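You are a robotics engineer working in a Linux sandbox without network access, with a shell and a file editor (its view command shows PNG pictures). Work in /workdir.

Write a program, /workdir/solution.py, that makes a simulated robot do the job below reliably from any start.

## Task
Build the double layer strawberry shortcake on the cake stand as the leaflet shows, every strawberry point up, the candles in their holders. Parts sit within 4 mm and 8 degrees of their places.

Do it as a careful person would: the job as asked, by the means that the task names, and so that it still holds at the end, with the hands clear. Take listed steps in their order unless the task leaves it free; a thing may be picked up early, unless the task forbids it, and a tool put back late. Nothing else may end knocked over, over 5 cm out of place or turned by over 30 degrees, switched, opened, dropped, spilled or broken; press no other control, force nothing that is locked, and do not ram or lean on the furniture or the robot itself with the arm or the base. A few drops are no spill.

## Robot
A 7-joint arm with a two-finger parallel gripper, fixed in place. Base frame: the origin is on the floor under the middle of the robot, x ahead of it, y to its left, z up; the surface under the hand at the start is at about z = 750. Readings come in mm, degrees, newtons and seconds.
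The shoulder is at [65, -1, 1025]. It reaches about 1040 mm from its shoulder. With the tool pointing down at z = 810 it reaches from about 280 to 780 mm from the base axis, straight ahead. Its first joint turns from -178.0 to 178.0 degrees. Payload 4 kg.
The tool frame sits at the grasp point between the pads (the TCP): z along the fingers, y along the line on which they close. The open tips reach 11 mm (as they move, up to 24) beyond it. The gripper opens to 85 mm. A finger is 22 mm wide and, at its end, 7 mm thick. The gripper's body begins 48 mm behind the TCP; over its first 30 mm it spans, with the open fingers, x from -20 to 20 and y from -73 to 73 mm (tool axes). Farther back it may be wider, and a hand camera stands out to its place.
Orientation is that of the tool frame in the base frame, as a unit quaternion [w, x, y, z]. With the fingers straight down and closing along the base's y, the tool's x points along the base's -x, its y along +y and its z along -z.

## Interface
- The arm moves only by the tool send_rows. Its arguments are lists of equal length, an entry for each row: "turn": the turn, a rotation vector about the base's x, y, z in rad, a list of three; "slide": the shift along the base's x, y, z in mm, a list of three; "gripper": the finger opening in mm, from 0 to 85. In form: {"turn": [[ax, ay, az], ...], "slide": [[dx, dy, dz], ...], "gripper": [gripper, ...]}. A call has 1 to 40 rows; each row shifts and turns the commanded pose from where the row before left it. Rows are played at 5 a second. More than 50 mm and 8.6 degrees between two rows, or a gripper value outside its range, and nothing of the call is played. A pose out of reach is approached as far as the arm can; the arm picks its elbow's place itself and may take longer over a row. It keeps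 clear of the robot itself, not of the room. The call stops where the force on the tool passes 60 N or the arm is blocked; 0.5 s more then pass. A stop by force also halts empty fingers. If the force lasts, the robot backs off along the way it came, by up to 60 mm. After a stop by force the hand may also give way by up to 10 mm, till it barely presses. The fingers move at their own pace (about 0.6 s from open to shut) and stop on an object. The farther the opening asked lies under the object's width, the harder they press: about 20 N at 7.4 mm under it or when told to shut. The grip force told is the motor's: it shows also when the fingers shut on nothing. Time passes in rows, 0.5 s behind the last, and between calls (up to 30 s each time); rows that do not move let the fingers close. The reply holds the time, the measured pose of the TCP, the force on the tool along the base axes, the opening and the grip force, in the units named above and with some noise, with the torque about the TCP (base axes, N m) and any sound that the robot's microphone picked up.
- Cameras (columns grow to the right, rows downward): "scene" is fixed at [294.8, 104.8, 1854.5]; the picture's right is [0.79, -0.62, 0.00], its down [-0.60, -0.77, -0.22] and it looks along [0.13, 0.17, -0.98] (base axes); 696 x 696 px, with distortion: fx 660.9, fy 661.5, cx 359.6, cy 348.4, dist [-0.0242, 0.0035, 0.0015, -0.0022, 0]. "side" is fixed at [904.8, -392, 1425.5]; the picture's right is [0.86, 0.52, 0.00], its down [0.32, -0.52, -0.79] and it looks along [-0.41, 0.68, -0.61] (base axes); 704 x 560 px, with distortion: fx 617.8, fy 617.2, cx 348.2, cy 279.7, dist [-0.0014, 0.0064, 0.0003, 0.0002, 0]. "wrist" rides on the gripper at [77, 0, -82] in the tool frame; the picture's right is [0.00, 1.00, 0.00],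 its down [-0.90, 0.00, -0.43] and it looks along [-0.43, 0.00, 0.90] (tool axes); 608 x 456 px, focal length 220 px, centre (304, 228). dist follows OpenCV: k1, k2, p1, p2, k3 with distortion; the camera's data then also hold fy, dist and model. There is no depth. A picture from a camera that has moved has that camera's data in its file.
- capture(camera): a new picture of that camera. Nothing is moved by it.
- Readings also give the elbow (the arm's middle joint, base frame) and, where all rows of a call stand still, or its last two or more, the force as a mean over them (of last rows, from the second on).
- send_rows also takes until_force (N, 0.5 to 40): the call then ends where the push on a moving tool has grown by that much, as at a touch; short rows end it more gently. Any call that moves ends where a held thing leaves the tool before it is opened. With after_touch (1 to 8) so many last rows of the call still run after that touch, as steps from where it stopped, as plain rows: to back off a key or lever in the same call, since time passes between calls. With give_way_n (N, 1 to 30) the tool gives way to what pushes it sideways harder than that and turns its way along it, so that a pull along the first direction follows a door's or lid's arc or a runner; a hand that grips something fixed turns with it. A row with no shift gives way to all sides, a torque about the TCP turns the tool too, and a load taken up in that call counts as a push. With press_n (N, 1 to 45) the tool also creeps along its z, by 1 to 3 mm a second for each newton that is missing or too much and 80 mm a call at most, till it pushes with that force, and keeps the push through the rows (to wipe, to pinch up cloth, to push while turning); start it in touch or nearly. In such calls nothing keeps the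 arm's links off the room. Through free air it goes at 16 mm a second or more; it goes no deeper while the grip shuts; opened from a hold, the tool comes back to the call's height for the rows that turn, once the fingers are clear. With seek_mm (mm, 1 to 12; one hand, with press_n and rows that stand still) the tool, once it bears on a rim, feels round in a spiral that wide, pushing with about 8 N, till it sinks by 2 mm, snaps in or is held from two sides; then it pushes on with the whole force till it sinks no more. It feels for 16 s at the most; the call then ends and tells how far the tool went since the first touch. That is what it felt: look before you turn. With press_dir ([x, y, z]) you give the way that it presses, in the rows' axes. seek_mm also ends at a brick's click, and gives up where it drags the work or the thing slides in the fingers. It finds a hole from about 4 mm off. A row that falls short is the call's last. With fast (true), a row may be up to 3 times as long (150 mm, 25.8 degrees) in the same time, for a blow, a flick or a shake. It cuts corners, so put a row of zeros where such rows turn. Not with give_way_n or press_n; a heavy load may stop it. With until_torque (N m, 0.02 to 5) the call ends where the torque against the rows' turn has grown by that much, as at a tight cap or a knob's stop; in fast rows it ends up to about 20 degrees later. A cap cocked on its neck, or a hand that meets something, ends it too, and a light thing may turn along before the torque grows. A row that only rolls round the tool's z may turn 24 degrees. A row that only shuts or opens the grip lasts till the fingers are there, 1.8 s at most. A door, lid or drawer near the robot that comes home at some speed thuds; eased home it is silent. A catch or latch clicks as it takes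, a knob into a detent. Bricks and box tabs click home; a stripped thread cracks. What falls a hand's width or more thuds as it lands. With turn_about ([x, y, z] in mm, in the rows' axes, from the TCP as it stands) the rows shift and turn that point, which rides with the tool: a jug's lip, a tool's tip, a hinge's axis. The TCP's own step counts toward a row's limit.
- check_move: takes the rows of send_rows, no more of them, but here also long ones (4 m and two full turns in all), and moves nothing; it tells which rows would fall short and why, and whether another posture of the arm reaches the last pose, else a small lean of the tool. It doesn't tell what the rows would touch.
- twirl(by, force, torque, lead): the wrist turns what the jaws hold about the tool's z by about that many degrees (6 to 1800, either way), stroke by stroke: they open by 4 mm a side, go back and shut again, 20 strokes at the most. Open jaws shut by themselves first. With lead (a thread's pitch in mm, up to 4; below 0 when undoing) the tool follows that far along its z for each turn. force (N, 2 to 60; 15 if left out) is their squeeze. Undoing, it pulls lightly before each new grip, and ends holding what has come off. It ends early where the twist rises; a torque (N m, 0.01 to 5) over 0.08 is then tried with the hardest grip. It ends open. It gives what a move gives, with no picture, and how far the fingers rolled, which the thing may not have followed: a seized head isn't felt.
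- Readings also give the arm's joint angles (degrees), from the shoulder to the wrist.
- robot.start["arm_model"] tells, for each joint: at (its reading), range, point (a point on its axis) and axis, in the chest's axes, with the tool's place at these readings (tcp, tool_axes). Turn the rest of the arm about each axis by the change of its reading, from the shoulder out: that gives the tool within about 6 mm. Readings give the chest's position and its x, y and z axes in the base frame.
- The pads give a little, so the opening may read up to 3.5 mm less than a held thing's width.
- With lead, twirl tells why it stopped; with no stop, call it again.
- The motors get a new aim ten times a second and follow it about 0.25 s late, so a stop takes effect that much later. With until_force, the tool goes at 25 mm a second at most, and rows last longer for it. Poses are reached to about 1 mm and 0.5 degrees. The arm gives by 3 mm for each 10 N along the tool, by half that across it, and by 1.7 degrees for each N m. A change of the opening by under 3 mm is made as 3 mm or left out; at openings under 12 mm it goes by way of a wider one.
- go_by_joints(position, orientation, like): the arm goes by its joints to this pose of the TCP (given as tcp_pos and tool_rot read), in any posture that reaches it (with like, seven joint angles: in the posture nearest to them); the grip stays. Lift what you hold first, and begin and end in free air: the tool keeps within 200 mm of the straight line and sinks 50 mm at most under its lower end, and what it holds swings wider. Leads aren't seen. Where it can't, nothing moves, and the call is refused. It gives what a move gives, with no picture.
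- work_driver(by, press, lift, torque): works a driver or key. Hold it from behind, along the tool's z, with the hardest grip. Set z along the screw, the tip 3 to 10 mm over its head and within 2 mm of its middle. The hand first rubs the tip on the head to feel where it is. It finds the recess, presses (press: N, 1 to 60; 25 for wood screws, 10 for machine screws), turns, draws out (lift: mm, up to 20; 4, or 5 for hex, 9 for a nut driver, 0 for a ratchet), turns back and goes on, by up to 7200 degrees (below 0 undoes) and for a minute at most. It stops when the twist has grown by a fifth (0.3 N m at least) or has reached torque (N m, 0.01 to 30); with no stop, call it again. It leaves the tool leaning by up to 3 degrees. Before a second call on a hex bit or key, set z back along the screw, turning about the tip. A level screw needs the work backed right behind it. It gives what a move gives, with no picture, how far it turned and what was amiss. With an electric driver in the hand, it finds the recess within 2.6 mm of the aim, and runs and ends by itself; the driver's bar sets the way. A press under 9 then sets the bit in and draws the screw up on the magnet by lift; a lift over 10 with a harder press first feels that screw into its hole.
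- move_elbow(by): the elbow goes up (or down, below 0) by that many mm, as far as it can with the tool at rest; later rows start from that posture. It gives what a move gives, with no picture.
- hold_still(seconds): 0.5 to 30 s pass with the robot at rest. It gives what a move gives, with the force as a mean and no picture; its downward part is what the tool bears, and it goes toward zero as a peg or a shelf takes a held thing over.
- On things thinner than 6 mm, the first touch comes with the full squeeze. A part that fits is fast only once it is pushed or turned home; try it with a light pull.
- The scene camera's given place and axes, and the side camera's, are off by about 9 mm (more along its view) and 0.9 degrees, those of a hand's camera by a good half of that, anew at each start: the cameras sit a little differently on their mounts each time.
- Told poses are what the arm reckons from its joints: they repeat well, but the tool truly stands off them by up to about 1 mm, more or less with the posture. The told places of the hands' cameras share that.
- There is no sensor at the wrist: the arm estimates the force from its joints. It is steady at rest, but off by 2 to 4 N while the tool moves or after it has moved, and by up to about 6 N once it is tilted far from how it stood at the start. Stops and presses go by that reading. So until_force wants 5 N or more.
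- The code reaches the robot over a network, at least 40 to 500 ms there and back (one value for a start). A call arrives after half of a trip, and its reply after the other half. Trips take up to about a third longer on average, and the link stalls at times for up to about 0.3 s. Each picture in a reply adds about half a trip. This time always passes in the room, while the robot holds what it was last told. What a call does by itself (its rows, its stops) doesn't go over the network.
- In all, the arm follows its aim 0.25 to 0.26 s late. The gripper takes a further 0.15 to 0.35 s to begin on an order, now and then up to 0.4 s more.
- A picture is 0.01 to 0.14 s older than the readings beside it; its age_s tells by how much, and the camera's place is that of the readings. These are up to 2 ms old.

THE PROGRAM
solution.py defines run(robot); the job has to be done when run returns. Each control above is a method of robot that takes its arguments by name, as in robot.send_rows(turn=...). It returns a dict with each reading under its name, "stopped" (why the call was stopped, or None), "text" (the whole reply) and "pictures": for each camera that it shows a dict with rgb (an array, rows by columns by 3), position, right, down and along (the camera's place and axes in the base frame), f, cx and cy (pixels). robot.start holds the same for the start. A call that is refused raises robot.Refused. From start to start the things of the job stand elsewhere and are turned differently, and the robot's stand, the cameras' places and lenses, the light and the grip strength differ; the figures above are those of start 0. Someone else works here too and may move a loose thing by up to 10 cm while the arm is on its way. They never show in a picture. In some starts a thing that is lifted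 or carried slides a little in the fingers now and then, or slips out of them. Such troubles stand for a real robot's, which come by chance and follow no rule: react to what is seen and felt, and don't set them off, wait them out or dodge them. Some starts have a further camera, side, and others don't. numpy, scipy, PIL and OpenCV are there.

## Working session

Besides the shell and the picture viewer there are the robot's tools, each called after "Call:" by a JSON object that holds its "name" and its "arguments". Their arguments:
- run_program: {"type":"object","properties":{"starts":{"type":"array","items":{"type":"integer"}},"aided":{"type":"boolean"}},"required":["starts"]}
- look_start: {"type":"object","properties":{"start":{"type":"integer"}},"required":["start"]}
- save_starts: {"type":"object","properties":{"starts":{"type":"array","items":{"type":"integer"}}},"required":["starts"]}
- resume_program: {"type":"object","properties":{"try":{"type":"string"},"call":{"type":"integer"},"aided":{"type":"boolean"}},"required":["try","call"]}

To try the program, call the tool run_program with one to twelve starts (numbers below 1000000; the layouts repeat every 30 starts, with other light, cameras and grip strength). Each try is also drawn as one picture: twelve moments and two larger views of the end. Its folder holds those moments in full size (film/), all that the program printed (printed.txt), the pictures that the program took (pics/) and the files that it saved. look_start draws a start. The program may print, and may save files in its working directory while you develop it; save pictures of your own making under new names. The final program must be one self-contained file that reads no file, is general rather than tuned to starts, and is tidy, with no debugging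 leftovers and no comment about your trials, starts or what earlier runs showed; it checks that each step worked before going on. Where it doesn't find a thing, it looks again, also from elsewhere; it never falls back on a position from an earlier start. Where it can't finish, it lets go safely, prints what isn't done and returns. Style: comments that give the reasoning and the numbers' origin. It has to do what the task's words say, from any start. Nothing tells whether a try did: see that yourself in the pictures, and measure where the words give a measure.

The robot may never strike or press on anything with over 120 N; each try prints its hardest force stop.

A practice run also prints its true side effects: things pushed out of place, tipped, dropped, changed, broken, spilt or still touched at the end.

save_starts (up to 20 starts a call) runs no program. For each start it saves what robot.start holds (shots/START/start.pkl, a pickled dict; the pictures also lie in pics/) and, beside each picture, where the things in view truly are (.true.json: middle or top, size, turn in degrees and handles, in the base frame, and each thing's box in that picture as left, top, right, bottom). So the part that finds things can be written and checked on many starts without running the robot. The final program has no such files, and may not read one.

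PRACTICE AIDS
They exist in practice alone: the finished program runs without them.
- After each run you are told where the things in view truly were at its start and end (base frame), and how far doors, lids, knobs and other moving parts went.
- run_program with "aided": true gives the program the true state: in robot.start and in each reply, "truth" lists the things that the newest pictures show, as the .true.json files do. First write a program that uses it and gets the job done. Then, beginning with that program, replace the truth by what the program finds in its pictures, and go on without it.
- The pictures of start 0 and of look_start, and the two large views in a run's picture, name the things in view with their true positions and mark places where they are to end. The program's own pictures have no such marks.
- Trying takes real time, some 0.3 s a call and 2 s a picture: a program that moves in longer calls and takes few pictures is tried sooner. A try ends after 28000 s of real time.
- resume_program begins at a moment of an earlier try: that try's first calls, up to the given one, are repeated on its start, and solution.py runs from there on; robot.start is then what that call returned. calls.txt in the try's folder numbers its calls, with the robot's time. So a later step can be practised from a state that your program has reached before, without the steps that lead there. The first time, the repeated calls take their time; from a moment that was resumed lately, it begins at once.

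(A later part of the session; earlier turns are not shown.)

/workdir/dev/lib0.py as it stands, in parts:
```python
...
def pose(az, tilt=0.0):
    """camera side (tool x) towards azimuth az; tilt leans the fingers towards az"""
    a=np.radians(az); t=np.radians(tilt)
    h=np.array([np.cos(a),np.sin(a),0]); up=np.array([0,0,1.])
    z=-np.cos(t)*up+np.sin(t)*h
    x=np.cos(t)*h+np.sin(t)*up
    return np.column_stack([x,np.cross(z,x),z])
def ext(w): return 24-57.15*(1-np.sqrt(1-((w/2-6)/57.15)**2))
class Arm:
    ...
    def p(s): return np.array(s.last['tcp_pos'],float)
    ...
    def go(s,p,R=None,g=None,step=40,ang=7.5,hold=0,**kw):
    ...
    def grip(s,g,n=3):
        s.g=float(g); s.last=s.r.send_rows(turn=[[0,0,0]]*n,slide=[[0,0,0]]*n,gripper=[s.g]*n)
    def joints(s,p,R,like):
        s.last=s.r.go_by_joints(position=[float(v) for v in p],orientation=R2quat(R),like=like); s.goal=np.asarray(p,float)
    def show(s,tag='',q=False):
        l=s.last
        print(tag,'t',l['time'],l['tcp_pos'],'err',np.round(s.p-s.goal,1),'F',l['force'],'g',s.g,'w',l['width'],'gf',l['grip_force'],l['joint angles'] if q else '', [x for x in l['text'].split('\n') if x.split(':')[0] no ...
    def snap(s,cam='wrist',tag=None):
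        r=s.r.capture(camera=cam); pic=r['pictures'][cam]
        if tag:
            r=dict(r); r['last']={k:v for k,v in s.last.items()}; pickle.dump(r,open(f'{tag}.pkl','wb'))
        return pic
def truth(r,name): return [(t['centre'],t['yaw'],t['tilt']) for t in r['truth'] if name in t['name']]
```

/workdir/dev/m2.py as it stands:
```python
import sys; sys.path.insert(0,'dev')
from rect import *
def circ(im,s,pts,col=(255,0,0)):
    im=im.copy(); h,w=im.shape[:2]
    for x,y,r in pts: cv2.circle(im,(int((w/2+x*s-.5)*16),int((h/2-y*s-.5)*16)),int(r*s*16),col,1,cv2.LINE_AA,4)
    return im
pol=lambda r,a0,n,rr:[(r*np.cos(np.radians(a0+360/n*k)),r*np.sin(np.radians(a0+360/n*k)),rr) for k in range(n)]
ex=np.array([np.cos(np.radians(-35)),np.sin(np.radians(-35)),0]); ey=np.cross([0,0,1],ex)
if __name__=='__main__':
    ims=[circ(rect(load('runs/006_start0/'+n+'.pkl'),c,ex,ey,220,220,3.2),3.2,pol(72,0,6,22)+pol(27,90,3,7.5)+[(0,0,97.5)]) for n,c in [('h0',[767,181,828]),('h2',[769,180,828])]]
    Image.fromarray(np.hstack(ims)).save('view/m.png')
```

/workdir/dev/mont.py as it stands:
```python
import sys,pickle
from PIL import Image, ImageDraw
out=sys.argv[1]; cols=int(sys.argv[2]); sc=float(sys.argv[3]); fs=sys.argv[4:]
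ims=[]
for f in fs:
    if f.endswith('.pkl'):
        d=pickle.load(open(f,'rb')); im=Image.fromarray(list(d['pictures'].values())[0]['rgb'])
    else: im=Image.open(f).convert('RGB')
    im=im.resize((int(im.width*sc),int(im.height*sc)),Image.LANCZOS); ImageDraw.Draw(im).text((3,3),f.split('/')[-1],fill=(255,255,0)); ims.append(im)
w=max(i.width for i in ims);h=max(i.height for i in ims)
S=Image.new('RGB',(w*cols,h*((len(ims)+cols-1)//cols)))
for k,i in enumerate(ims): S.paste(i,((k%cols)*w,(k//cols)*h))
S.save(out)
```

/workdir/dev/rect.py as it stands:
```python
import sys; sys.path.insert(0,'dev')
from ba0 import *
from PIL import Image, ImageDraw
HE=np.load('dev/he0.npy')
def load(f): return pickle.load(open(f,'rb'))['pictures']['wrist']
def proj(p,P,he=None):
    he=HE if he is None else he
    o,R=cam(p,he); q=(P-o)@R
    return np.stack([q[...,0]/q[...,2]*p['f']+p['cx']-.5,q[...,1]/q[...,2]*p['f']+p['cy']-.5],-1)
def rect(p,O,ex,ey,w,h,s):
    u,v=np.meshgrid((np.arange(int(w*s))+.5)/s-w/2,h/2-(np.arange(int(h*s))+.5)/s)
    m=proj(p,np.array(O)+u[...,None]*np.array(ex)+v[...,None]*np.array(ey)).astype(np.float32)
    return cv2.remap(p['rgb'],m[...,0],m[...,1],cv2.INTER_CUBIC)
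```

View /workdir/view/m.png

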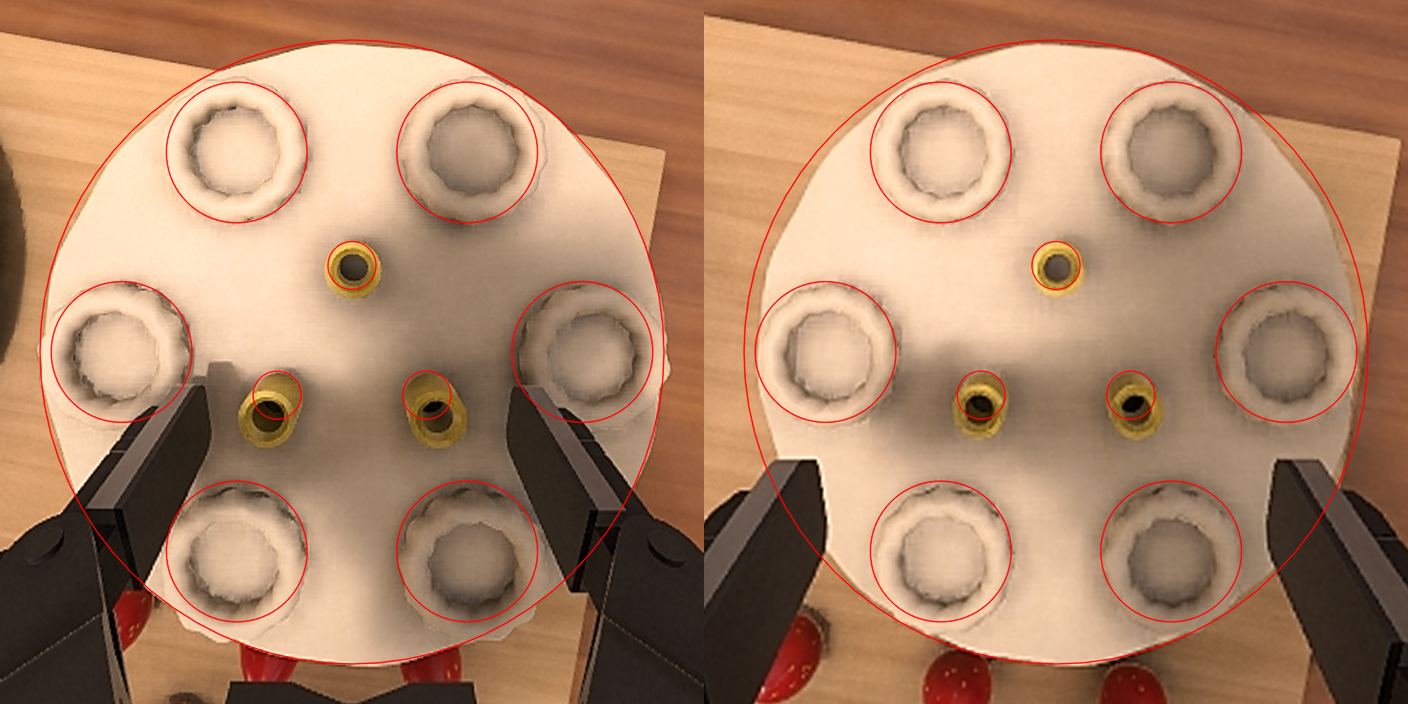

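```bash
cd /workdir; cat > dev/t6.py <<'EOF'
def run(robot):
    A=Arm(robot)
    A.joints([298,349,950],pose(45),[45,20,0,90,0,70,0])
    C=np.array([363,584,0.]); R=pose(45); Z=np.array([0,0,1.])
    A.go(C+930*Z,R); A.snap(tag='b0')
    for h in [20,15,10,6,3]:
        A.grip(76); A.go(C+(828+h+ext(66))*Z,R,step=10); o=[]
        for g in [70,67,64,61,58,55,52]:
            A.grip(g); o.append((g,A.last['width'],A.last['grip_force']))
            if A.last['grip_force']>2: break
        print('h',h,A.p[2],o[-2:])
    for gl in [62,59,56]:
        A.grip(76); A.go(C+(829.5+ext(gl+2))*Z,R,step=10); A.show('at')
        A.grip(gl+6); A.grip(gl); A.show('grip')
        A.last=robot.hold_still(seconds=2); A.show('still')
        z0=A.p[2]
        for dz in (3,6,20):
            A.go(C+(z0+dz)*Z,R,step=2,hold=3); r=robot.capture(camera='side'); A.show(f'lift {truth(r,"bottom")}')
        A.last=robot.hold_still(seconds=3); r=robot.capture(camera='side'); A.show(f'still {truth(r,"bottom")}')
        ok=truth(r,'bottom')[0][0][2]>835
        if ok:
            A.go(C+(z0+1)*Z,R,step=3); A.grip(80); A.go(C+(z0+20)*Z,R,step=2,hold=3); A.show('empty'); break
    A.grip(85); A.go(C+930*Z,R); A.snap(tag='b1')
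EOF
cat dev/lib0.py dev/t6.py > solution.py
```

```text
(no output)
```

Call:
{"name": "run_program", "arguments": {"starts": [0], "aided": true}}

```text
start 0: the program ran to its end; ended at 119 s after 76 calls; force stops 0; side effects: none; picture: runs/007_start0/film.png
truly, at the start (base frame, mm): cake stand middle [547.0, 365.0, 777.0], turned -45.0 degrees; bottom sponge layer middle [363.0, 584.0, 825.0], turned -35.0 degrees; top sponge layer middle [767.0, 181.0, 816.0], turned -35.0 degrees; hulled strawberry middle [298.0, 349.0, 777.0], turned -45.0 degrees; hulled strawberry middle [319.0, 421.0, 777.0], turned 2.0 degrees; hulled strawberry middle [244.0, 397.0, 777.0], turned 49.0 degrees; hulled strawberry middle [268.0, 471.0, 777.0], turned 96.0 degrees; hulled strawberry middle [197.0, 451.0, 777.0], turned 143.0 degrees; hulled strawberry middle [212.0, 518.0, 777.0], turned -170.0 degrees; hulled strawberry middle [148.0, 504.0, 777.0], turned -123.0 degrees; hulled strawberry middle [530.0, 114.0, 777.0], turned -76.0 degrees; hulled strawberry middle [600.0, 133.0, 777.0], turned -29.0 degrees; hulled strawberry middle [585.0, 67.0, 777.0], turned 18.0 degrees; hulled strawberry middle [650.0, 81.0, 777.0], turned 65.0 degrees; hulled strawberry middle [633.0, 14.0, 777.0], turned 112.0 degrees; hulled strawberry middle [705.0, 34.0, 777.0], turned 159.0 degrees
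truly, at the end (base frame, mm): cake stand middle [547.0, 365.0, 777.0], turned -45.0 degrees; bottom sponge layer middle [362.0, 583.0, 825.0], turned -30.0 degrees; top sponge layer middle [766.0, 181.0, 816.0], turned -35.0 degrees; hulled strawberry middle [298.0, 349.0, 777.0], turned -45.0 degrees; hulled strawberry middle [319.0, 421.0, 777.0], turned 2.0 degrees; hulled strawberry middle [244.0, 397.0, 777.0], turned 49.0 degrees; hulled strawberry middle [267.0, 471.0, 777.0], turned 96.0 degrees; hulled strawberry middle [196.0, 451.0, 777.0], turned 143.0 degrees; hulled strawberry middle [212.0, 518.0, 777.0], turned -170.0 degrees; hulled strawberry middle [148.0, 504.0, 777.0], turned -123.0 degrees; hulled strawberry middle [530.0, 114.0, 777.0], turned -76.0 degrees; hulled strawberry middle [600.0, 133.0, 777.0], turned -29.0 degrees; hulled strawberry middle [585.0, 67.0, 777.0], turned 18.0 degrees; hulled strawberry middle [650.0, 81.0, 777.0], turned 65.0 degrees; hulled strawberry middle [633.0, 14.0, 777.0], turned 112.0 degrees; hulled strawberry middle [705.0, 34.0, 777.0], turned 159.0 degrees
2 [362.6, 584.0, 854.9] err [-0.4  0.  -0.3] F [-0.8, 0.5, -1.4] g 62.0 w 62.9 gf 2.2  ['stopped in row 4: the held thing left the tool; the commanded pose is now the measured one']
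lift [([363.0, 584.0, 825.0], -33.0, 0)] t 69.5 [362.6, 583.9, 869.7] err [-0.4 -0.1  0.5] F [-0.1, 1.1, -2.1] g 62.0 w 61.6 gf 0.0  []
still [([363.0, 584.0, 825.0], -33.0, 0)] t 73.6 [362.6, 583.9, 869.6] err [-0.4 -0.1  0.4] F [-0.2, 1.0, -1.8] g 62.0 w 61.6 gf 0.0  []
at t 77.0 [363.6, 584.4, 848.0] err [0.6 0.4 0. ] F [-0.3, 0.4, 0.7] g 76.0 w 76.4 gf 0.1  []
grip t 81.2 [363.0, 585.2, 849.3] err [0.  1.2 1.3] F [-1.4, 1.6, 2.8] g 59.0 w 62.3 gf 6.5  []
still t 83.9 [363.2, 585.2, 850.0] err [0.2 1.2 2. ] F [-0.6, 1.0, 3.4] g 59.0 w 61.9 gf 6.1  []
lift [([363.0, 583.0, 825.0], -32.0, 1)] t 85.6 [363.6, 582.8, 851.0] err [ 0.6 -1.2 -2. ] F [1.6, 2.1, -0.2] g 59.0 w 61.2 gf 4.7  []
STOP stopped in row 6: the held thing left the tool; the commanded pose is now the measured one
lift [([362.0, 584.0, 825.0], -31.0, 0)] t 87.9 [362.2, 584.4, 855.4] err [-0.8  0.4 -0.6] F [-0.1, 0.0, -2.1] g 59.0 w 60.0 gf 2.5  ['stopped in row 6: the held thing left the tool; the commanded pose is now the measured one']
lift [([362.0, 584.0, 825.0], -31.0, 0)] t 91.2 [363.4, 584.0, 870.2] err [0.4 0.  0.2] F [-0.7, 1.3, -1.1] g 59.0 w 58.7 gf 0.1  []
still [([362.0, 584.0, 825.0], -31.0, 0)] t 95.2 [363.4, 584.0, 870.2] err [0.4 0.  0.2] F [-0.8, 1.2, -1.2] g 59.0 w 58.7 gf 0.2  []
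at t 98.8 [362.9, 584.8, 848.4] err [-0.1  0.8 -0.3] F [-0.9, 0.4, 0.6] g 76.0 w 76.8 gf 0.0  []
grip t 102.8 [364.3, 583.1, 850.6] err [ 1.3 -0.9  1.9] F [0.2, -1.3, 3.2] g 56.0 w 58.7 gf 7.0  []
still t 105.6 [364.2, 583.3, 850.6] err [ 1.2 -0.7  1.9] F [0.1, -1.2, 2.8] g 56.0 w 58.7 gf 6.4  []
lift [([361.0, 585.0, 825.0], -30.0, 2)] t 107.3 [361.9, 585.6, 851.5] err [-1.1  1.6 -2.1] F [0.6, 1.1, 1.5] g 56.0 w 58.3 gf 5.7  []
lift [([362.0, 583.0, 825.0], -30.0, 0)] t 109.6 [362.8, 583.3, 856.3] err [-0.2 -0.7 -0.3] F [-0.9, -1.3, -2.3] g 56.0 w 57.2 gf 3.4  []
STOP stopped in row 3: the held thing left the tool; the commanded pose is now the measured one
lift [([362.0, 583.0, 825.0], -30.0, 0)] t 111.1 [362.7, 583.5, 861.0] err [-0.3 -0.5 -9.6] F [-1.2, 0.4, -2.3] g 56.0 w 56.8 gf 2.6  ['stopped in row 3: the held thing left the tool; the commanded pose is now the measured one']
still [([362.0, 583.0, 824.0], -30.0, 1)] t 115.2 [363.6, 583.2, 862.1] err [ 0.6 -0.8 -8.5] F [0.6, 0.1, 2.2] g 56.0 w 57.6 gf 4.5  []
```

```bash
cd /workdir; head -12 $(ls -d runs/* | tail -1)/printed.txt
```

```text
h 20 865.2 [(58, 58.3, 0.1), (55, 56.4, 3.8)]
h 15 860.9 [(61, 61.6, 0.4), (58, 59.7, 3.2)]
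h 10 855.8 [(64, 64.8, 0.4), (61, 62.3, 3.8)]
h 6 851.1 [(67, 67.3, 0.0), (64, 65.5, 2.4)]
h 3 848.8 [(67, 68.0, 1.0), (64, 65.9, 4.6)]
at t 55.9 [363.6, 583.5, 847.6] err [ 0.6 -0.5  0.4] F [0.0, 0.5, -1.2] g 76.0 w 76.8 gf 0.0  []
grip t 60.0 [363.7, 583.2, 848.7] err [ 0.7 -0.8  1.5] F [0.3, -0.3, 1.3] g 62.0 w 64.4 gf 5.1  []
still t 62.7 [364.2, 583.2, 849.2] err [ 1.2 -0.8  2. ] F [-0.4, -1.2, 2.0] g 62.0 w 64.8 gf 6.0  []
lift [([362.0, 585.0, 825.0], -34.0, 1)] t 64.6 [362.5, 585.1, 850.2] err [-0.5  1.1 -2. ] F [1.5, -0.3, 0.0] g 62.0 w 63.6 gf 4.0  []
STOP stopped in row 4: the held thing left the tool; the commanded pose is now the measured one
lift [([363.0, 584.0, 825.0], -33.0, 0)] t 66.2 [362.6, 584.0, 854.9] err [-0.4  0.  -0.3] F [-0.8, 0.5, -1.4] g 62.0 w 62.9 gf 2.2  ['stopped in row 4: the held thing left the tool; the commanded pose is now the measured one']
lift [([363.0, 584.0, 825.0], -33.0, 0)] t 69.5 [362.6, 583.9, 869.7] err [-0.4 -0.1  0.5] F [-0.1, 1.1, -2.1] g 62.0 w 61.6 gf 0.0  []
```

```bash
cd /workdir; cat > dev/t7.py <<'EOF'
def run(robot):
    A=Arm(robot)
    A.joints([298,349,950],pose(45),[45,20,0,90,0,70,0])
    C=np.array([363,584,0.]); R=pose(45); Z=np.array([0,0,1.])
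    A.go(C+930*Z,R); A.snap(tag='b0')
    for gl in [54,46,30]:
        A.grip(76); A.go(C+(829+ext(68))*Z,R,step=10)
        A.grip(67); 
        n=6; dz=ext(max(gl,40)+4)-ext(68)
        A.last=robot.send_rows(turn=[[0,0,0]]*n,slide=[[0,0,dz/n]]*n,gripper=list(np.linspace(64,gl,n))); A.g=gl; A.show('grip')
        A.last=robot.hold_still(seconds=2); A.show('still'); A.snap(tag=f'g{gl}')
        z0=A.p[2]
        for dz in (2,4,20):
            A.go(C+(z0+dz)*Z,R,step=2,hold=3); r=robot.capture(camera='side'); A.show(f'lift {truth(r,"bottom")}')
        A.last=robot.hold_still(seconds=3); r=robot.capture(camera='side'); A.show(f'still {truth(r,"bottom")}')
        ok=truth(r,'bottom')[0][0][2]>835
        if ok:
            A.go(C+(z0+1)*Z,R,step=3); A.grip(80); A.go(C+(z0+20)*Z,R,step=2,hold=3); A.show('empty'); break
    A.grip(85); A.go(C+930*Z,R); A.snap(tag='b1')
EOF
sed -i "s/print(tag,'t',l\['time'\],l\['tcp_pos'\],'err',np.round(s.p-s.goal,1),/print(tag,l['tcp_pos'],/" dev/lib0.py; cat dev/lib0.py dev/t7.py > solution.py
```

```text
(no output)
```

Call:
{"name": "run_program", "arguments": {"starts": [0], "aided": true}}

```text
start 0: the program ran to its end; ended at 65 s after 37 calls; force stops 0; side effects: cake lower broken; picture: runs/008_start0/film.png
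truly, at the start (base frame, mm): cake stand middle [547.0, 365.0, 777.0], turned -45.0 degrees; bottom sponge layer middle [363.0, 584.0, 825.0], turned -35.0 degrees; top sponge layer middle [767.0, 181.0, 816.0], turned -35.0 degrees; hulled strawberry middle [298.0, 349.0, 777.0], turned -45.0 degrees; hulled strawberry middle [319.0, 421.0, 777.0], turned 2.0 degrees; hulled strawberry middle [244.0, 397.0, 777.0], turned 49.0 degrees; hulled strawberry middle [268.0, 471.0, 777.0], turned 96.0 degrees; hulled strawberry middle [197.0, 451.0, 777.0], turned 143.0 degrees; hulled strawberry middle [212.0, 518.0, 777.0], turned -170.0 degrees; hulled strawberry middle [148.0, 504.0, 777.0], turned -123.0 degrees; hulled strawberry middle [530.0, 114.0, 777.0], turned -76.0 degrees; hulled strawberry middle [600.0, 133.0, 777.0], turned -29.0 degrees; hulled strawberry middle [585.0, 67.0, 777.0], turned 18.0 degrees; hulled strawberry middle [650.0, 81.0, 777.0], turned 65.0 degrees; hulled strawberry middle [633.0, 14.0, 777.0], turned 112.0 degrees; hulled strawberry middle [705.0, 34.0, 777.0], turned 159.0 degrees
truly, at the end (base frame, mm): cake stand middle [547.0, 365.0, 777.0], turned -45.0 degrees; bottom sponge layer middle [364.0, 583.0, 825.0], turned -30.0 degrees; top sponge layer middle [767.0, 181.0, 816.0], turned -35.0 degrees; hulled strawberry middle [298.0, 349.0, 777.0], turned -45.0 degrees; hulled strawberry middle [319.0, 421.0, 777.0], turned 2.0 degrees; hulled strawberry middle [244.0, 397.0, 777.0], turned 49.0 degrees; hulled strawberry middle [268.0, 471.0, 777.0], turned 96.0 degrees; hulled strawberry middle [197.0, 451.0, 777.0], turned 143.0 degrees; hulled strawberry middle [212.0, 518.0, 777.0], turned -170.0 degrees; hulled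 strawberry middle [148.0, 504.0, 777.0], turned -123.0 degrees; hulled strawberry middle [530.0, 114.0, 777.0], turned -76.0 degrees; hulled strawberry middle [600.0, 133.0, 777.0], turned -29.0 degrees; hulled strawberry middle [585.0, 67.0, 777.0], turned 18.0 degrees; hulled strawberry middle [650.0, 81.0, 777.0], turned 65.0 degrees; hulled strawberry middle [633.0, 14.0, 777.0], turned 112.0 degrees; hulled strawberry middle [705.0, 34.0, 777.0], turned 159.0 degrees
grip [363.7, 584.1, 848.7] F [-1.2, -0.9, 1.0] g 54 w 57.2 gf 9.2  []
still [364.3, 583.1, 848.9] F [-1.5, -1.5, 1.2] g 54 w 56.8 gf 6.9  []
lift [([363.0, 585.0, 825.0], -34.0, 2)] [363.1, 585.3, 850.5] F [0.5, -0.8, 0.7] g 54 w 56.4 gf 5.7  []
lift [([363.0, 584.0, 825.0], -34.0, 0)] [363.0, 583.9, 851.8] F [-0.1, 1.5, -2.5] g 54 w 56.0 gf 5.5  []
STOP stopped in row 8: the held thing left the tool; the commanded pose is now the measured one
lift [([362.0, 584.0, 825.0], -30.0, 0)] [362.7, 583.4, 865.5] F [-0.2, 0.2, -3.4] g 54 w 54.3 gf 2.4  ['stopped in row 8: the held thing left the tool; the commanded pose is now the measured one']
still [([362.0, 584.0, 825.0], -30.0, 0)] [363.1, 582.9, 866.0] F [0.2, -1.1, 0.4] g 54 w 55.3 gf 4.0  []
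grip [362.5, 583.9, 848.6] F [0.4, 0.6, -2.3] g 46 w 57.2 gf 16.6  []
still [362.5, 583.9, 850.2] F [-1.4, 0.7, -0.5] g 46 w 50.4 gf 10.9  []
lift [([364.0, 583.0, 826.0], -30.0, 0)] [363.7, 583.5, 850.4] F [-0.1, 1.1, -4.4] g 46 w 49.6 gf 9.6  []
lift [([363.0, 584.0, 829.0], -30.0, 0)] [363.3, 584.8, 854.1] F [-1.3, -0.5, -6.0] g 46 w 49.2 gf 8.8  []
lift [([363.0, 583.0, 847.0], -30.0, 0)] [362.7, 584.0, 871.7] F [-0.2, 0.6, -5.8] g 46 w 49.2 gf 9.1  []
still [([363.0, 583.0, 846.0], -30.0, 0)] [362.6, 584.0, 871.5] F [-0.3, 0.6, -6.0] g 46 w 49.2 gf 8.3  []
empty [362.5, 584.7, 871.0] F [0.1, 0.6, -1.3] g 80.0 w 80.0 gf 0.0  []
```

```bash
cd /workdir; cat > dev/m3.py <<'EOF'
import sys; sys.path.insert(0,'dev')
from m2 import *
def outline(p,C,z):
    a=np.radians(np.arange(0,360,2.)); r=np.arange(70,115,.25)
    P=np.stack([C[0]+np.cos(a)[:,None]*r,C[1]+np.sin(a)[:,None]*r,np.full((len(a),len(r)),z)],-1); uv=proj(p,P)
    f=p['rgb'].astype(np.float32); s=f[...,2]/(f[...,0]+1)
    v=ndi.map_coordinates(ndi.gaussian_filter(s,.7),[uv[...,1],uv[...,0]],order=1,cval=np.nan); g=-np.diff(v,axis=1)
    return np.degrees(a),r[np.nan_to_num(g).argmax(1)]
for f,C in [('007_start0/b0',(363,584)),('007_start0/b1',(362,583)),('008_start0/b1',(364,583))]:
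    a,r=outline(load(f'runs/{f}.pkl'),C,827.5)
    print(f,[round(float(np.median(r[(abs((a-b+180)%360-180)<7)])),1) for b in (-32,148,58,238,13,193,103,283)])
ims=[]
for f,C in [('002_start0/b_side',(363,584)),('002_start0/t_side',(767,181))]:
    p=load(f'runs/{f}.pkl'); im=cv2.resize(p['rgb'],None,fx=4,fy=4,interpolation=cv2.INTER_CUBIC); a=np.radians(np.arange(0,360,3.))
    for c,r,z,col in [(C,65,762,(0,255,0)),(C,95,790,(0,0,255)),(C,97,826,(255,0,0)),((547,365),122,792,(255,0,255)),((547,365),122,786,(255,255,0))]:
        for u,v in proj(p,np.c_[c[0]+r*np.cos(a),c[1]+r*np.sin(a),a*0+z]): cv2.circle(im,(int(u*4+1.5),int(v*4+1.5)),1,col,-1)
    ims.append(im[600:1150,300:1700] if 'b_' in f else im[600:1150,550:1950])
Image.fromarray(np.vstack(ims)).save('view/m.png')
EOF
python3 dev/m3.py
```

```text
007_start0/b0 [98.8, 98.0, 99.8, 98.0, 98.2, 97.0, 95.9, 99.1]
007_start0/b1 [97.5, 99.5, 98.0, 97.8, 97.1, 96.8, 102.4, 97.9]
008_start0/b1 [89.0, 98.8, 100.8, 97.0, 94.1, 94.1, 90.1, 91.4]
```

View /workdir/view/m.png

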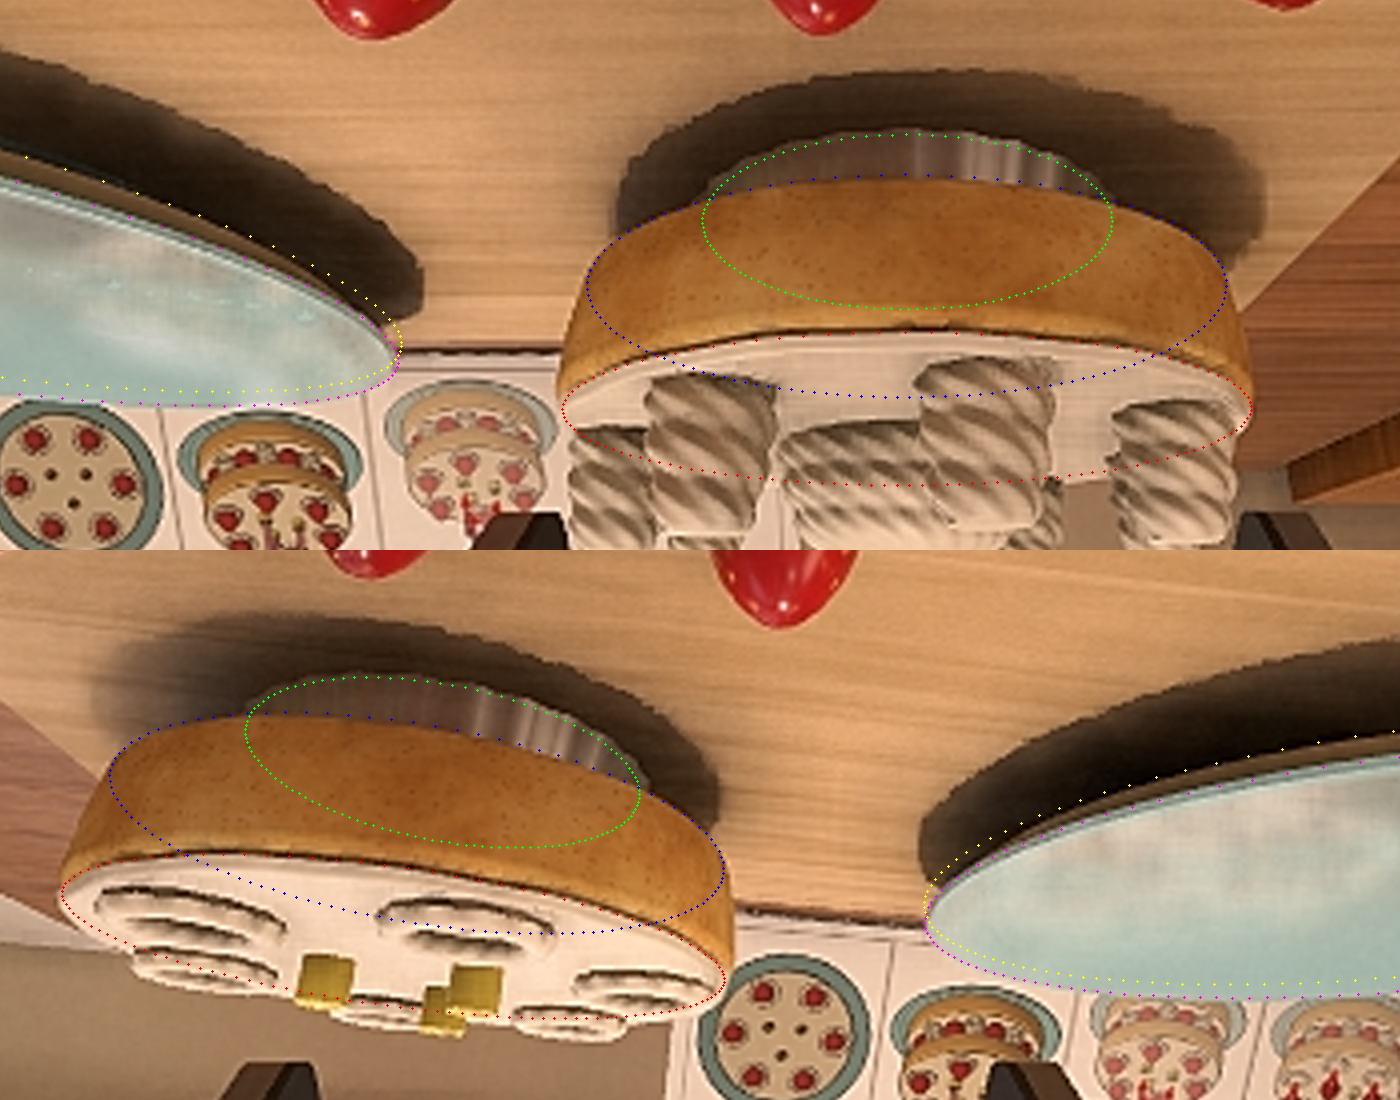

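```bash
cd /workdir; cat > dev/t8.py <<'EOF'
def tr(robot,n='bottom'):
    r=robot.capture(camera='side'); return [(t['centre'],t['yaw'],t['tilt']) for t in r['truth'] if n in t['name'] or 'stand' in t['name']]
def pol(r,a): return np.array([r*np.cos(np.radians(a)),r*np.sin(np.radians(a)),0])
def run(robot):
    A=Arm(robot)
    A.joints([298,349,950],pose(45),[45,20,0,90,0,70,0])
    C=np.array([363,584,0.]); S=np.array([547,365,0.]); Z=np.array([0,0,1.])
    a=-57.5; p=C+pol(80,a); R=pose(a+180); z=828+3+23.5
    A.go(p+930*Z,R,g=42); A.go(p+z*Z,R,step=10,hold=2); A.show('at',1)
    for g in [30,27,24,21,18]:
        A.grip(g); A.show('grip')
        if A.last['grip_force']>4: break
    A.snap(tag='p0')
    A.go(p+(z+10)*Z,R,step=2,hold=2); A.show(f'lift {tr(robot)}'); A.snap(tag='p1')
    q=S+pol(80,-67.5)
    for k in range(1,9):
        s=k/8; A.go(p+(q-p)*s+(z+10)*Z,pose(a+180-10*s),step=6,hold=2); A.show(f'{k} {tr(robot)}')
    A.go(q+(z)*Z,step=2,hold=2); A.show(f'down {tr(robot)}'); A.grip(42); A.go(q+930*Z); A.go(S+930*Z,pose(45),g=85); A.snap(tag='p2');A.show(f'end {tr(robot)}')
EOF
cat dev/lib0.py dev/t8.py > solution.py
```

```text
(no output)
```

Call:
{"name": "run_program", "arguments": {"starts": [0], "aided": true}}

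```text
start 0: the program ran to its end; ended at 51 s after 34 calls; force stops 0; side effects: none; picture: runs/009_start0/film.png
truly, at the start (base frame, mm): cake stand middle [547.0, 365.0, 777.0], turned -45.0 degrees; bottom sponge layer middle [363.0, 584.0, 825.0], turned -35.0 degrees; top sponge layer middle [767.0, 181.0, 816.0], turned -35.0 degrees; hulled strawberry middle [298.0, 349.0, 777.0], turned -45.0 degrees; hulled strawberry middle [319.0, 421.0, 777.0], turned 2.0 degrees; hulled strawberry middle [244.0, 397.0, 777.0], turned 49.0 degrees; hulled strawberry middle [268.0, 471.0, 777.0], turned 96.0 degrees; hulled strawberry middle [197.0, 451.0, 777.0], turned 143.0 degrees; hulled strawberry middle [212.0, 518.0, 777.0], turned -170.0 degrees; hulled strawberry middle [148.0, 504.0, 777.0], turned -123.0 degrees; hulled strawberry middle [530.0, 114.0, 777.0], turned -76.0 degrees; hulled strawberry middle [600.0, 133.0, 777.0], turned -29.0 degrees; hulled strawberry middle [585.0, 67.0, 777.0], turned 18.0 degrees; hulled strawberry middle [650.0, 81.0, 777.0], turned 65.0 degrees; hulled strawberry middle [633.0, 14.0, 777.0], turned 112.0 degrees; hulled strawberry middle [705.0, 34.0, 777.0], turned 159.0 degrees
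truly, at the end (base frame, mm): cake stand middle [548.0, 364.0, 777.0], turned -45.0 degrees; bottom sponge layer middle [406.0, 527.0, 825.0], turned -35.0 degrees; top sponge layer middle [767.0, 181.0, 816.0], turned -35.0 degrees; hulled strawberry middle [298.0, 349.0, 777.0], turned -45.0 degrees; hulled strawberry middle [319.0, 421.0, 777.0], turned 2.0 degrees; hulled strawberry middle [244.0, 397.0, 777.0], turned 49.0 degrees; hulled strawberry middle [268.0, 471.0, 777.0], turned 96.0 degrees; hulled strawberry middle [197.0, 451.0, 777.0], turned 143.0 degrees; hulled strawberry middle [212.0, 518.0, 777.0], turned -170.0 degrees; hulled strawberry middle [148.0, 504.0, 777.0], turned -123.0 degrees; hulled strawberry middle [530.0, 114.0, 777.0], turned -76.0 degrees; hulled strawberry middle [600.0, 133.0, 777.0], turned -29.0 degrees; hulled strawberry middle [585.0, 67.0, 777.0], turned 18.0 degrees; hulled strawberry middle [650.0, 81.0, 777.0], turned 65.0 degrees; hulled strawberry middle [633.0, 14.0, 777.0], turned 112.0 degrees; hulled strawberry middle [705.0, 34.0, 777.0], turned 159.0 degrees
at [405.6, 516.3, 854.0] F [-0.7, 0.3, -0.7] g 42.0 w 42.0 gf 0.0 [49.5, 53.1, -15.5, 60.3, 13.5, 68.2, 58.3] []
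grip [405.5, 516.3, 854.1] F [-0.7, 0.5, -0.6] g 30.0 w 30.0 gf 0.0  []
grip [405.7, 516.4, 854.1] F [-0.2, 0.5, -0.4] g 27.0 w 27.2 gf 0.2  []
grip [405.7, 516.3, 854.1] F [-0.1, 0.2, -0.8] g 24.0 w 25.6 gf 2.2  []
grip [405.9, 516.4, 854.4] F [0.0, 0.5, 0.5] g 21.0 w 23.6 gf 8.0  []
lift [([547.0, 365.0, 777.0], -45.0, 0), ([364.0, 583.0, 829.0], -35.0, 4)] [405.8, 516.4, 864.2] F [0.1, 1.3, -3.6] g 21.0 w 22.0 gf 3.9  []
STOP stopped in row 7: the held thing left the tool; the commanded pose is now the measured one
1 [([547.0, 365.0, 777.0], -45.0, 0), ([385.0, 556.0, 829.0], -36.0, 2)] [427.3, 488.3, 863.6] F [-1.1, 1.6, -2.8] g 21.0 w 22.0 gf 3.8  ['stopped in row 7: the held thing left the tool; the commanded pose is now the measured one']
2 [([547.0, 365.0, 777.0], -45.0, 0), ([405.0, 530.0, 825.0], -35.0, 0)] [449.0, 460.2, 864.2] F [-0.4, 1.5, -1.7] g 21.0 w 21.7 gf 2.5  []
3 [([548.0, 364.0, 777.0], -45.0, 0), ([406.0, 527.0, 825.0], -35.0, 5)] [470.7, 432.3, 864.7] F [-1.3, 0.0, 0.4] g 21.0 w 19.9 gf 0.1  []
4 [([548.0, 364.0, 777.0], -45.0, 0), ([406.0, 527.0, 825.0], -35.0, 6)] [491.9, 403.5, 864.6] F [-0.4, 0.6, 0.2] g 21.0 w 19.9 gf 0.1  []
5 [([548.0, 364.0, 777.0], -45.0, 0), ([406.0, 527.0, 825.0], -35.0, 6)] [513.1, 376.2, 864.0] F [0.1, 1.3, -0.2] g 21.0 w 19.9 gf 0.0  []
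6 [([548.0, 364.0, 777.0], -45.0, 0), ([406.0, 527.0, 825.0], -35.0, 6)] [534.7, 346.8, 865.0] F [1.1, 0.9, -0.7] g 21.0 w 19.9 gf 0.1  []
7 [([548.0, 364.0, 777.0], -45.0, 0), ([406.0, 527.0, 825.0], -35.0, 6)] [556.2, 319.8, 864.3] F [-1.0, 1.6, -0.3] g 21.0 w 19.9 gf 0.1  []
8 [([548.0, 364.0, 777.0], -45.0, 0), ([406.0, 527.0, 825.0], -35.0, 6)] [577.9, 290.8, 864.0] F [0.6, 0.8, 0.0] g 21.0 w 19.9 gf 0.0  []
down [([548.0, 364.0, 777.0], -45.0, 0), ([406.0, 527.0, 825.0], -35.0, 6)] [577.4, 291.6, 855.0] F [-0.4, 0.6, 1.2] g 21.0 w 19.9 gf 0.0  []
end [([548.0, 364.0, 777.0], -45.0, 0), ([406.0, 527.0, 825.0], -35.0, 6)] [547.0, 363.9, 930.2] F [-0.6, 0.0, -0.7] g 85.0 w 84.7 gf 0.1  []
```

```bash
cd /workdir; head -8 $(ls -d runs/* | tail -1)/printed.txt
```

```text
at [405.6, 516.3, 854.0] F [-0.7, 0.3, -0.7] g 42.0 w 42.0 gf 0.0 [49.5, 53.1, -15.5, 60.3, 13.5, 68.2, 58.3] []
grip [405.5, 516.3, 854.1] F [-0.7, 0.5, -0.6] g 30.0 w 30.0 gf 0.0  []
grip [405.7, 516.4, 854.1] F [-0.2, 0.5, -0.4] g 27.0 w 27.2 gf 0.2  []
grip [405.7, 516.3, 854.1] F [-0.1, 0.2, -0.8] g 24.0 w 25.6 gf 2.2  []
grip [405.9, 516.4, 854.4] F [0.0, 0.5, 0.5] g 21.0 w 23.6 gf 8.0  []
lift [([547.0, 365.0, 777.0], -45.0, 0), ([364.0, 583.0, 829.0], -35.0, 4)] [405.8, 516.4, 864.2] F [0.1, 1.3, -3.6] g 21.0 w 22.0 gf 3.9  []
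STOP stopped in row 7: the held thing left the tool; the commanded pose is now the measured one
1 [([547.0, 365.0, 777.0], -45.0, 0), ([385.0, 556.0, 829.0], -36.0, 2)] [427.3, 488.3, 863.6] F [-1.1, 1.6, -2.8] g 21.0 w 22.0 gf 3.8  ['stopped in row 7: the held thing left the tool; the commanded pose is now the measured one']
```

```bash
cd /workdir/runs/009_start0; python3 ../../dev/mont.py ../../view/m.png 3 1 p0.pkl p1.pkl p2.pkl
```

```text
(no output)
```

View /workdir/view/m.png

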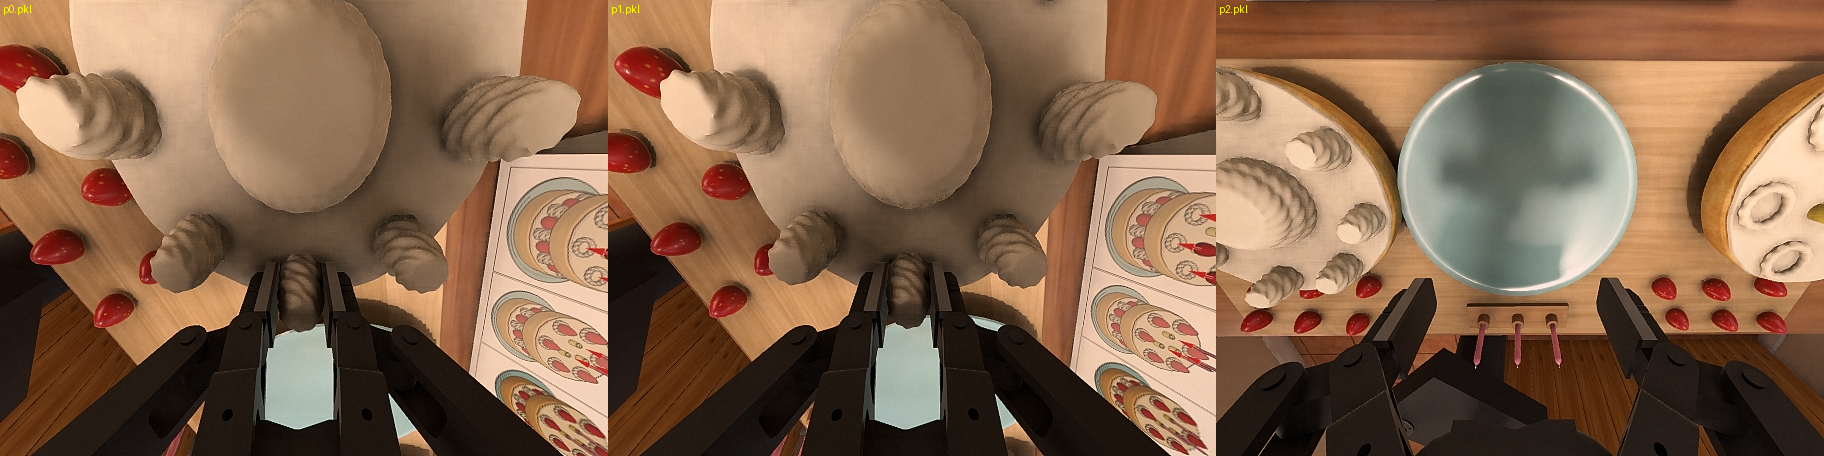

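```bash
cd /workdir; cat > dev/t9.py <<'EOF'
def tr(robot,n='bottom'):
    r=robot.capture(camera='side'); return [(t['centre'],t['yaw'],t['tilt']) for t in r['truth'] if n in t['name']]
def pol(r,a): return np.array([r*np.cos(np.radians(a)),r*np.sin(np.radians(a)),0])
def watch(A,n=5):
    o=[(A.last['width'],A.last['grip_force'])]
    for i in range(n):
        A.last=A.r.hold_still(seconds=.5 if i<3 else 3); o.append((A.last['width'],A.last['grip_force']))
    return o
def run(robot):
    A=Arm(robot); Z=np.array([0,0,1.])
    A.joints([298,349,950],pose(45),[45,20,0,90,0,70,0])
    A.go([500,300,960]); 
    R=pose(55,10); c=np.array([767,181,0])-pol(13.5,55)
    p=c+pol(2,55)+Z*(828+2+2)-R[:,2]*ext(56)
    A.go(p+[0,0,40],R); A.go(p,R,step=10,hold=2); A.show('at',1); A.snap(tag='s0')
    for g in [60,59,58,57,56,54,52]:
        A.grip(68); A.grip(g,1); print(g,watch(A)); A.snap(tag=f's{g}'); A.grip(70); robot.hold_still(seconds=2); A.snap(tag=f'r{g}')
    A.grip(85); A.go(p+[0,0,60]); print(tr(robot,'top'))
EOF
cat dev/lib0.py dev/t9.py > solution.py
```

```text
(no output)
```

Call:
{"name": "run_program", "arguments": {"starts": [0], "aided": true}}

```text
start 0: the program ran to its end; ended at 150 s after 85 calls; force stops 0; side effects: none; picture: runs/010_start0/film.png
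truly, at the start (base frame, mm): cake stand middle [547.0, 365.0, 777.0], turned -45.0 degrees; bottom sponge layer middle [363.0, 584.0, 825.0], turned -35.0 degrees; top sponge layer middle [767.0, 181.0, 816.0], turned -35.0 degrees; hulled strawberry middle [298.0, 349.0, 777.0], turned -45.0 degrees; hulled strawberry middle [319.0, 421.0, 777.0], turned 2.0 degrees; hulled strawberry middle [244.0, 397.0, 777.0], turned 49.0 degrees; hulled strawberry middle [268.0, 471.0, 777.0], turned 96.0 degrees; hulled strawberry middle [197.0, 451.0, 777.0], turned 143.0 degrees; hulled strawberry middle [212.0, 518.0, 777.0], turned -170.0 degrees; hulled strawberry middle [148.0, 504.0, 777.0], turned -123.0 degrees; hulled strawberry middle [530.0, 114.0, 777.0], turned -76.0 degrees; hulled strawberry middle [600.0, 133.0, 777.0], turned -29.0 degrees; hulled strawberry middle [585.0, 67.0, 777.0], turned 18.0 degrees; hulled strawberry middle [650.0, 81.0, 777.0], turned 65.0 degrees; hulled strawberry middle [633.0, 14.0, 777.0], turned 112.0 degrees; hulled strawberry middle [705.0, 34.0, 777.0], turned 159.0 degrees
truly, at the end (base frame, mm): cake stand middle [547.0, 365.0, 777.0], turned -45.0 degrees; bottom sponge layer middle [363.0, 584.0, 825.0], turned -35.0 degrees; top sponge layer middle [766.0, 181.0, 816.0], turned -35.0 degrees; hulled strawberry middle [298.0, 349.0, 777.0], turned -45.0 degrees; hulled strawberry middle [319.0, 421.0, 777.0], turned 2.0 degrees; hulled strawberry middle [244.0, 397.0, 777.0], turned 49.0 degrees; hulled strawberry middle [268.0, 471.0, 777.0], turned 96.0 degrees; hulled strawberry middle [197.0, 451.0, 777.0], turned 143.0 degrees; hulled strawberry middle [212.0, 518.0, 777.0], turned -170.0 degrees; hulled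 strawberry middle [148.0, 504.0, 777.0], turned -123.0 degrees; hulled strawberry middle [530.0, 114.0, 777.0], turned -76.0 degrees; hulled strawberry middle [600.0, 133.0, 777.0], turned -29.0 degrees; hulled strawberry middle [585.0, 67.0, 777.0], turned 18.0 degrees; hulled strawberry middle [650.0, 81.0, 777.0], turned 65.0 degrees; hulled strawberry middle [633.0, 14.0, 777.0], turned 112.0 degrees; hulled strawberry middle [705.0, 34.0, 777.0], turned 159.0 degrees
at [758.2, 169.4, 850.9] F [-0.1, 1.0, 0.4] g 85.0 w 85.1 gf 0.1 [10.0, 61.7, -2.2, 40.9, -5.0, 69.8, 45.5] []
60 [(61.6, 2.2), (61.6, 2.6), (61.6, 2.6), (61.6, 2.1), (61.2, 1.6), (61.2, 1.8)]
59 [(60.8, 4.4), (60.0, 2.2), (60.0, 2.4), (59.7, 1.7), (60.0, 2.4), (59.7, 2.0)]
58 [(60.0, 5.3), (58.7, 2.8), (58.7, 2.9), (58.7, 2.5), (58.3, 2.6), (58.7, 2.3)]
57 [(59.7, 5.8), (57.6, 2.5), (57.6, 3.0), (57.6, 3.1), (57.6, 2.3), (57.6, 2.9)]
56 [(59.3, 7.7), (58.0, 3.8), (57.6, 2.4), (57.2, 1.7), (57.2, 2.3), (57.6, 1.9)]
54 [(55.7, 4.2), (54.7, 3.2), (54.7, 2.9), (54.7, 3.0), (55.3, 3.0), (54.7, 2.8)]
52 [(54.0, 5.5), (53.6, 3.9), (53.6, 3.7), (53.6, 3.8), (53.6, 3.8), (53.6, 3.6)]
[([766.0, 181.0, 816.0], -35.0, 0)]
```

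```bash
cd /workdir; cat > dev/m4.py <<'EOF'
import sys,glob; sys.path.insert(0,'dev')
from m2 import *
run=sorted(glob.glob('runs/*'))[-1]
def span(f):
    p=load(f); im=rect(p,[767,181,828],ex,ey,230,4,5).astype(np.float32); im=rect(p,np.array([767,181,828])+ey*35,ex,ey,230,6,5).astype(np.float32).mean(0)
    s=ndi.gaussian_filter1d(im[:,2]/im[:,0],2); g=np.diff(s); return (g[800:].argmin()+800-g[:350].argmax())/5
s0=span(run+'/s0.pkl'); print(s0)
for g in [60,59,58,57,56,54,52]: print(g,round(span(f'{run}/s{g}.pkl')/s0,3),round(span(f'{run}/r{g}.pkl')/s0,3))
EOF
python3 dev/m4.py
```

```text
181.4
60 0.983 1.001
59 0.972 0.999
58 0.965 0.999
57 0.957 1.0
56 0.953 0.997
54 0.931 0.998
52 0.921 0.997
```

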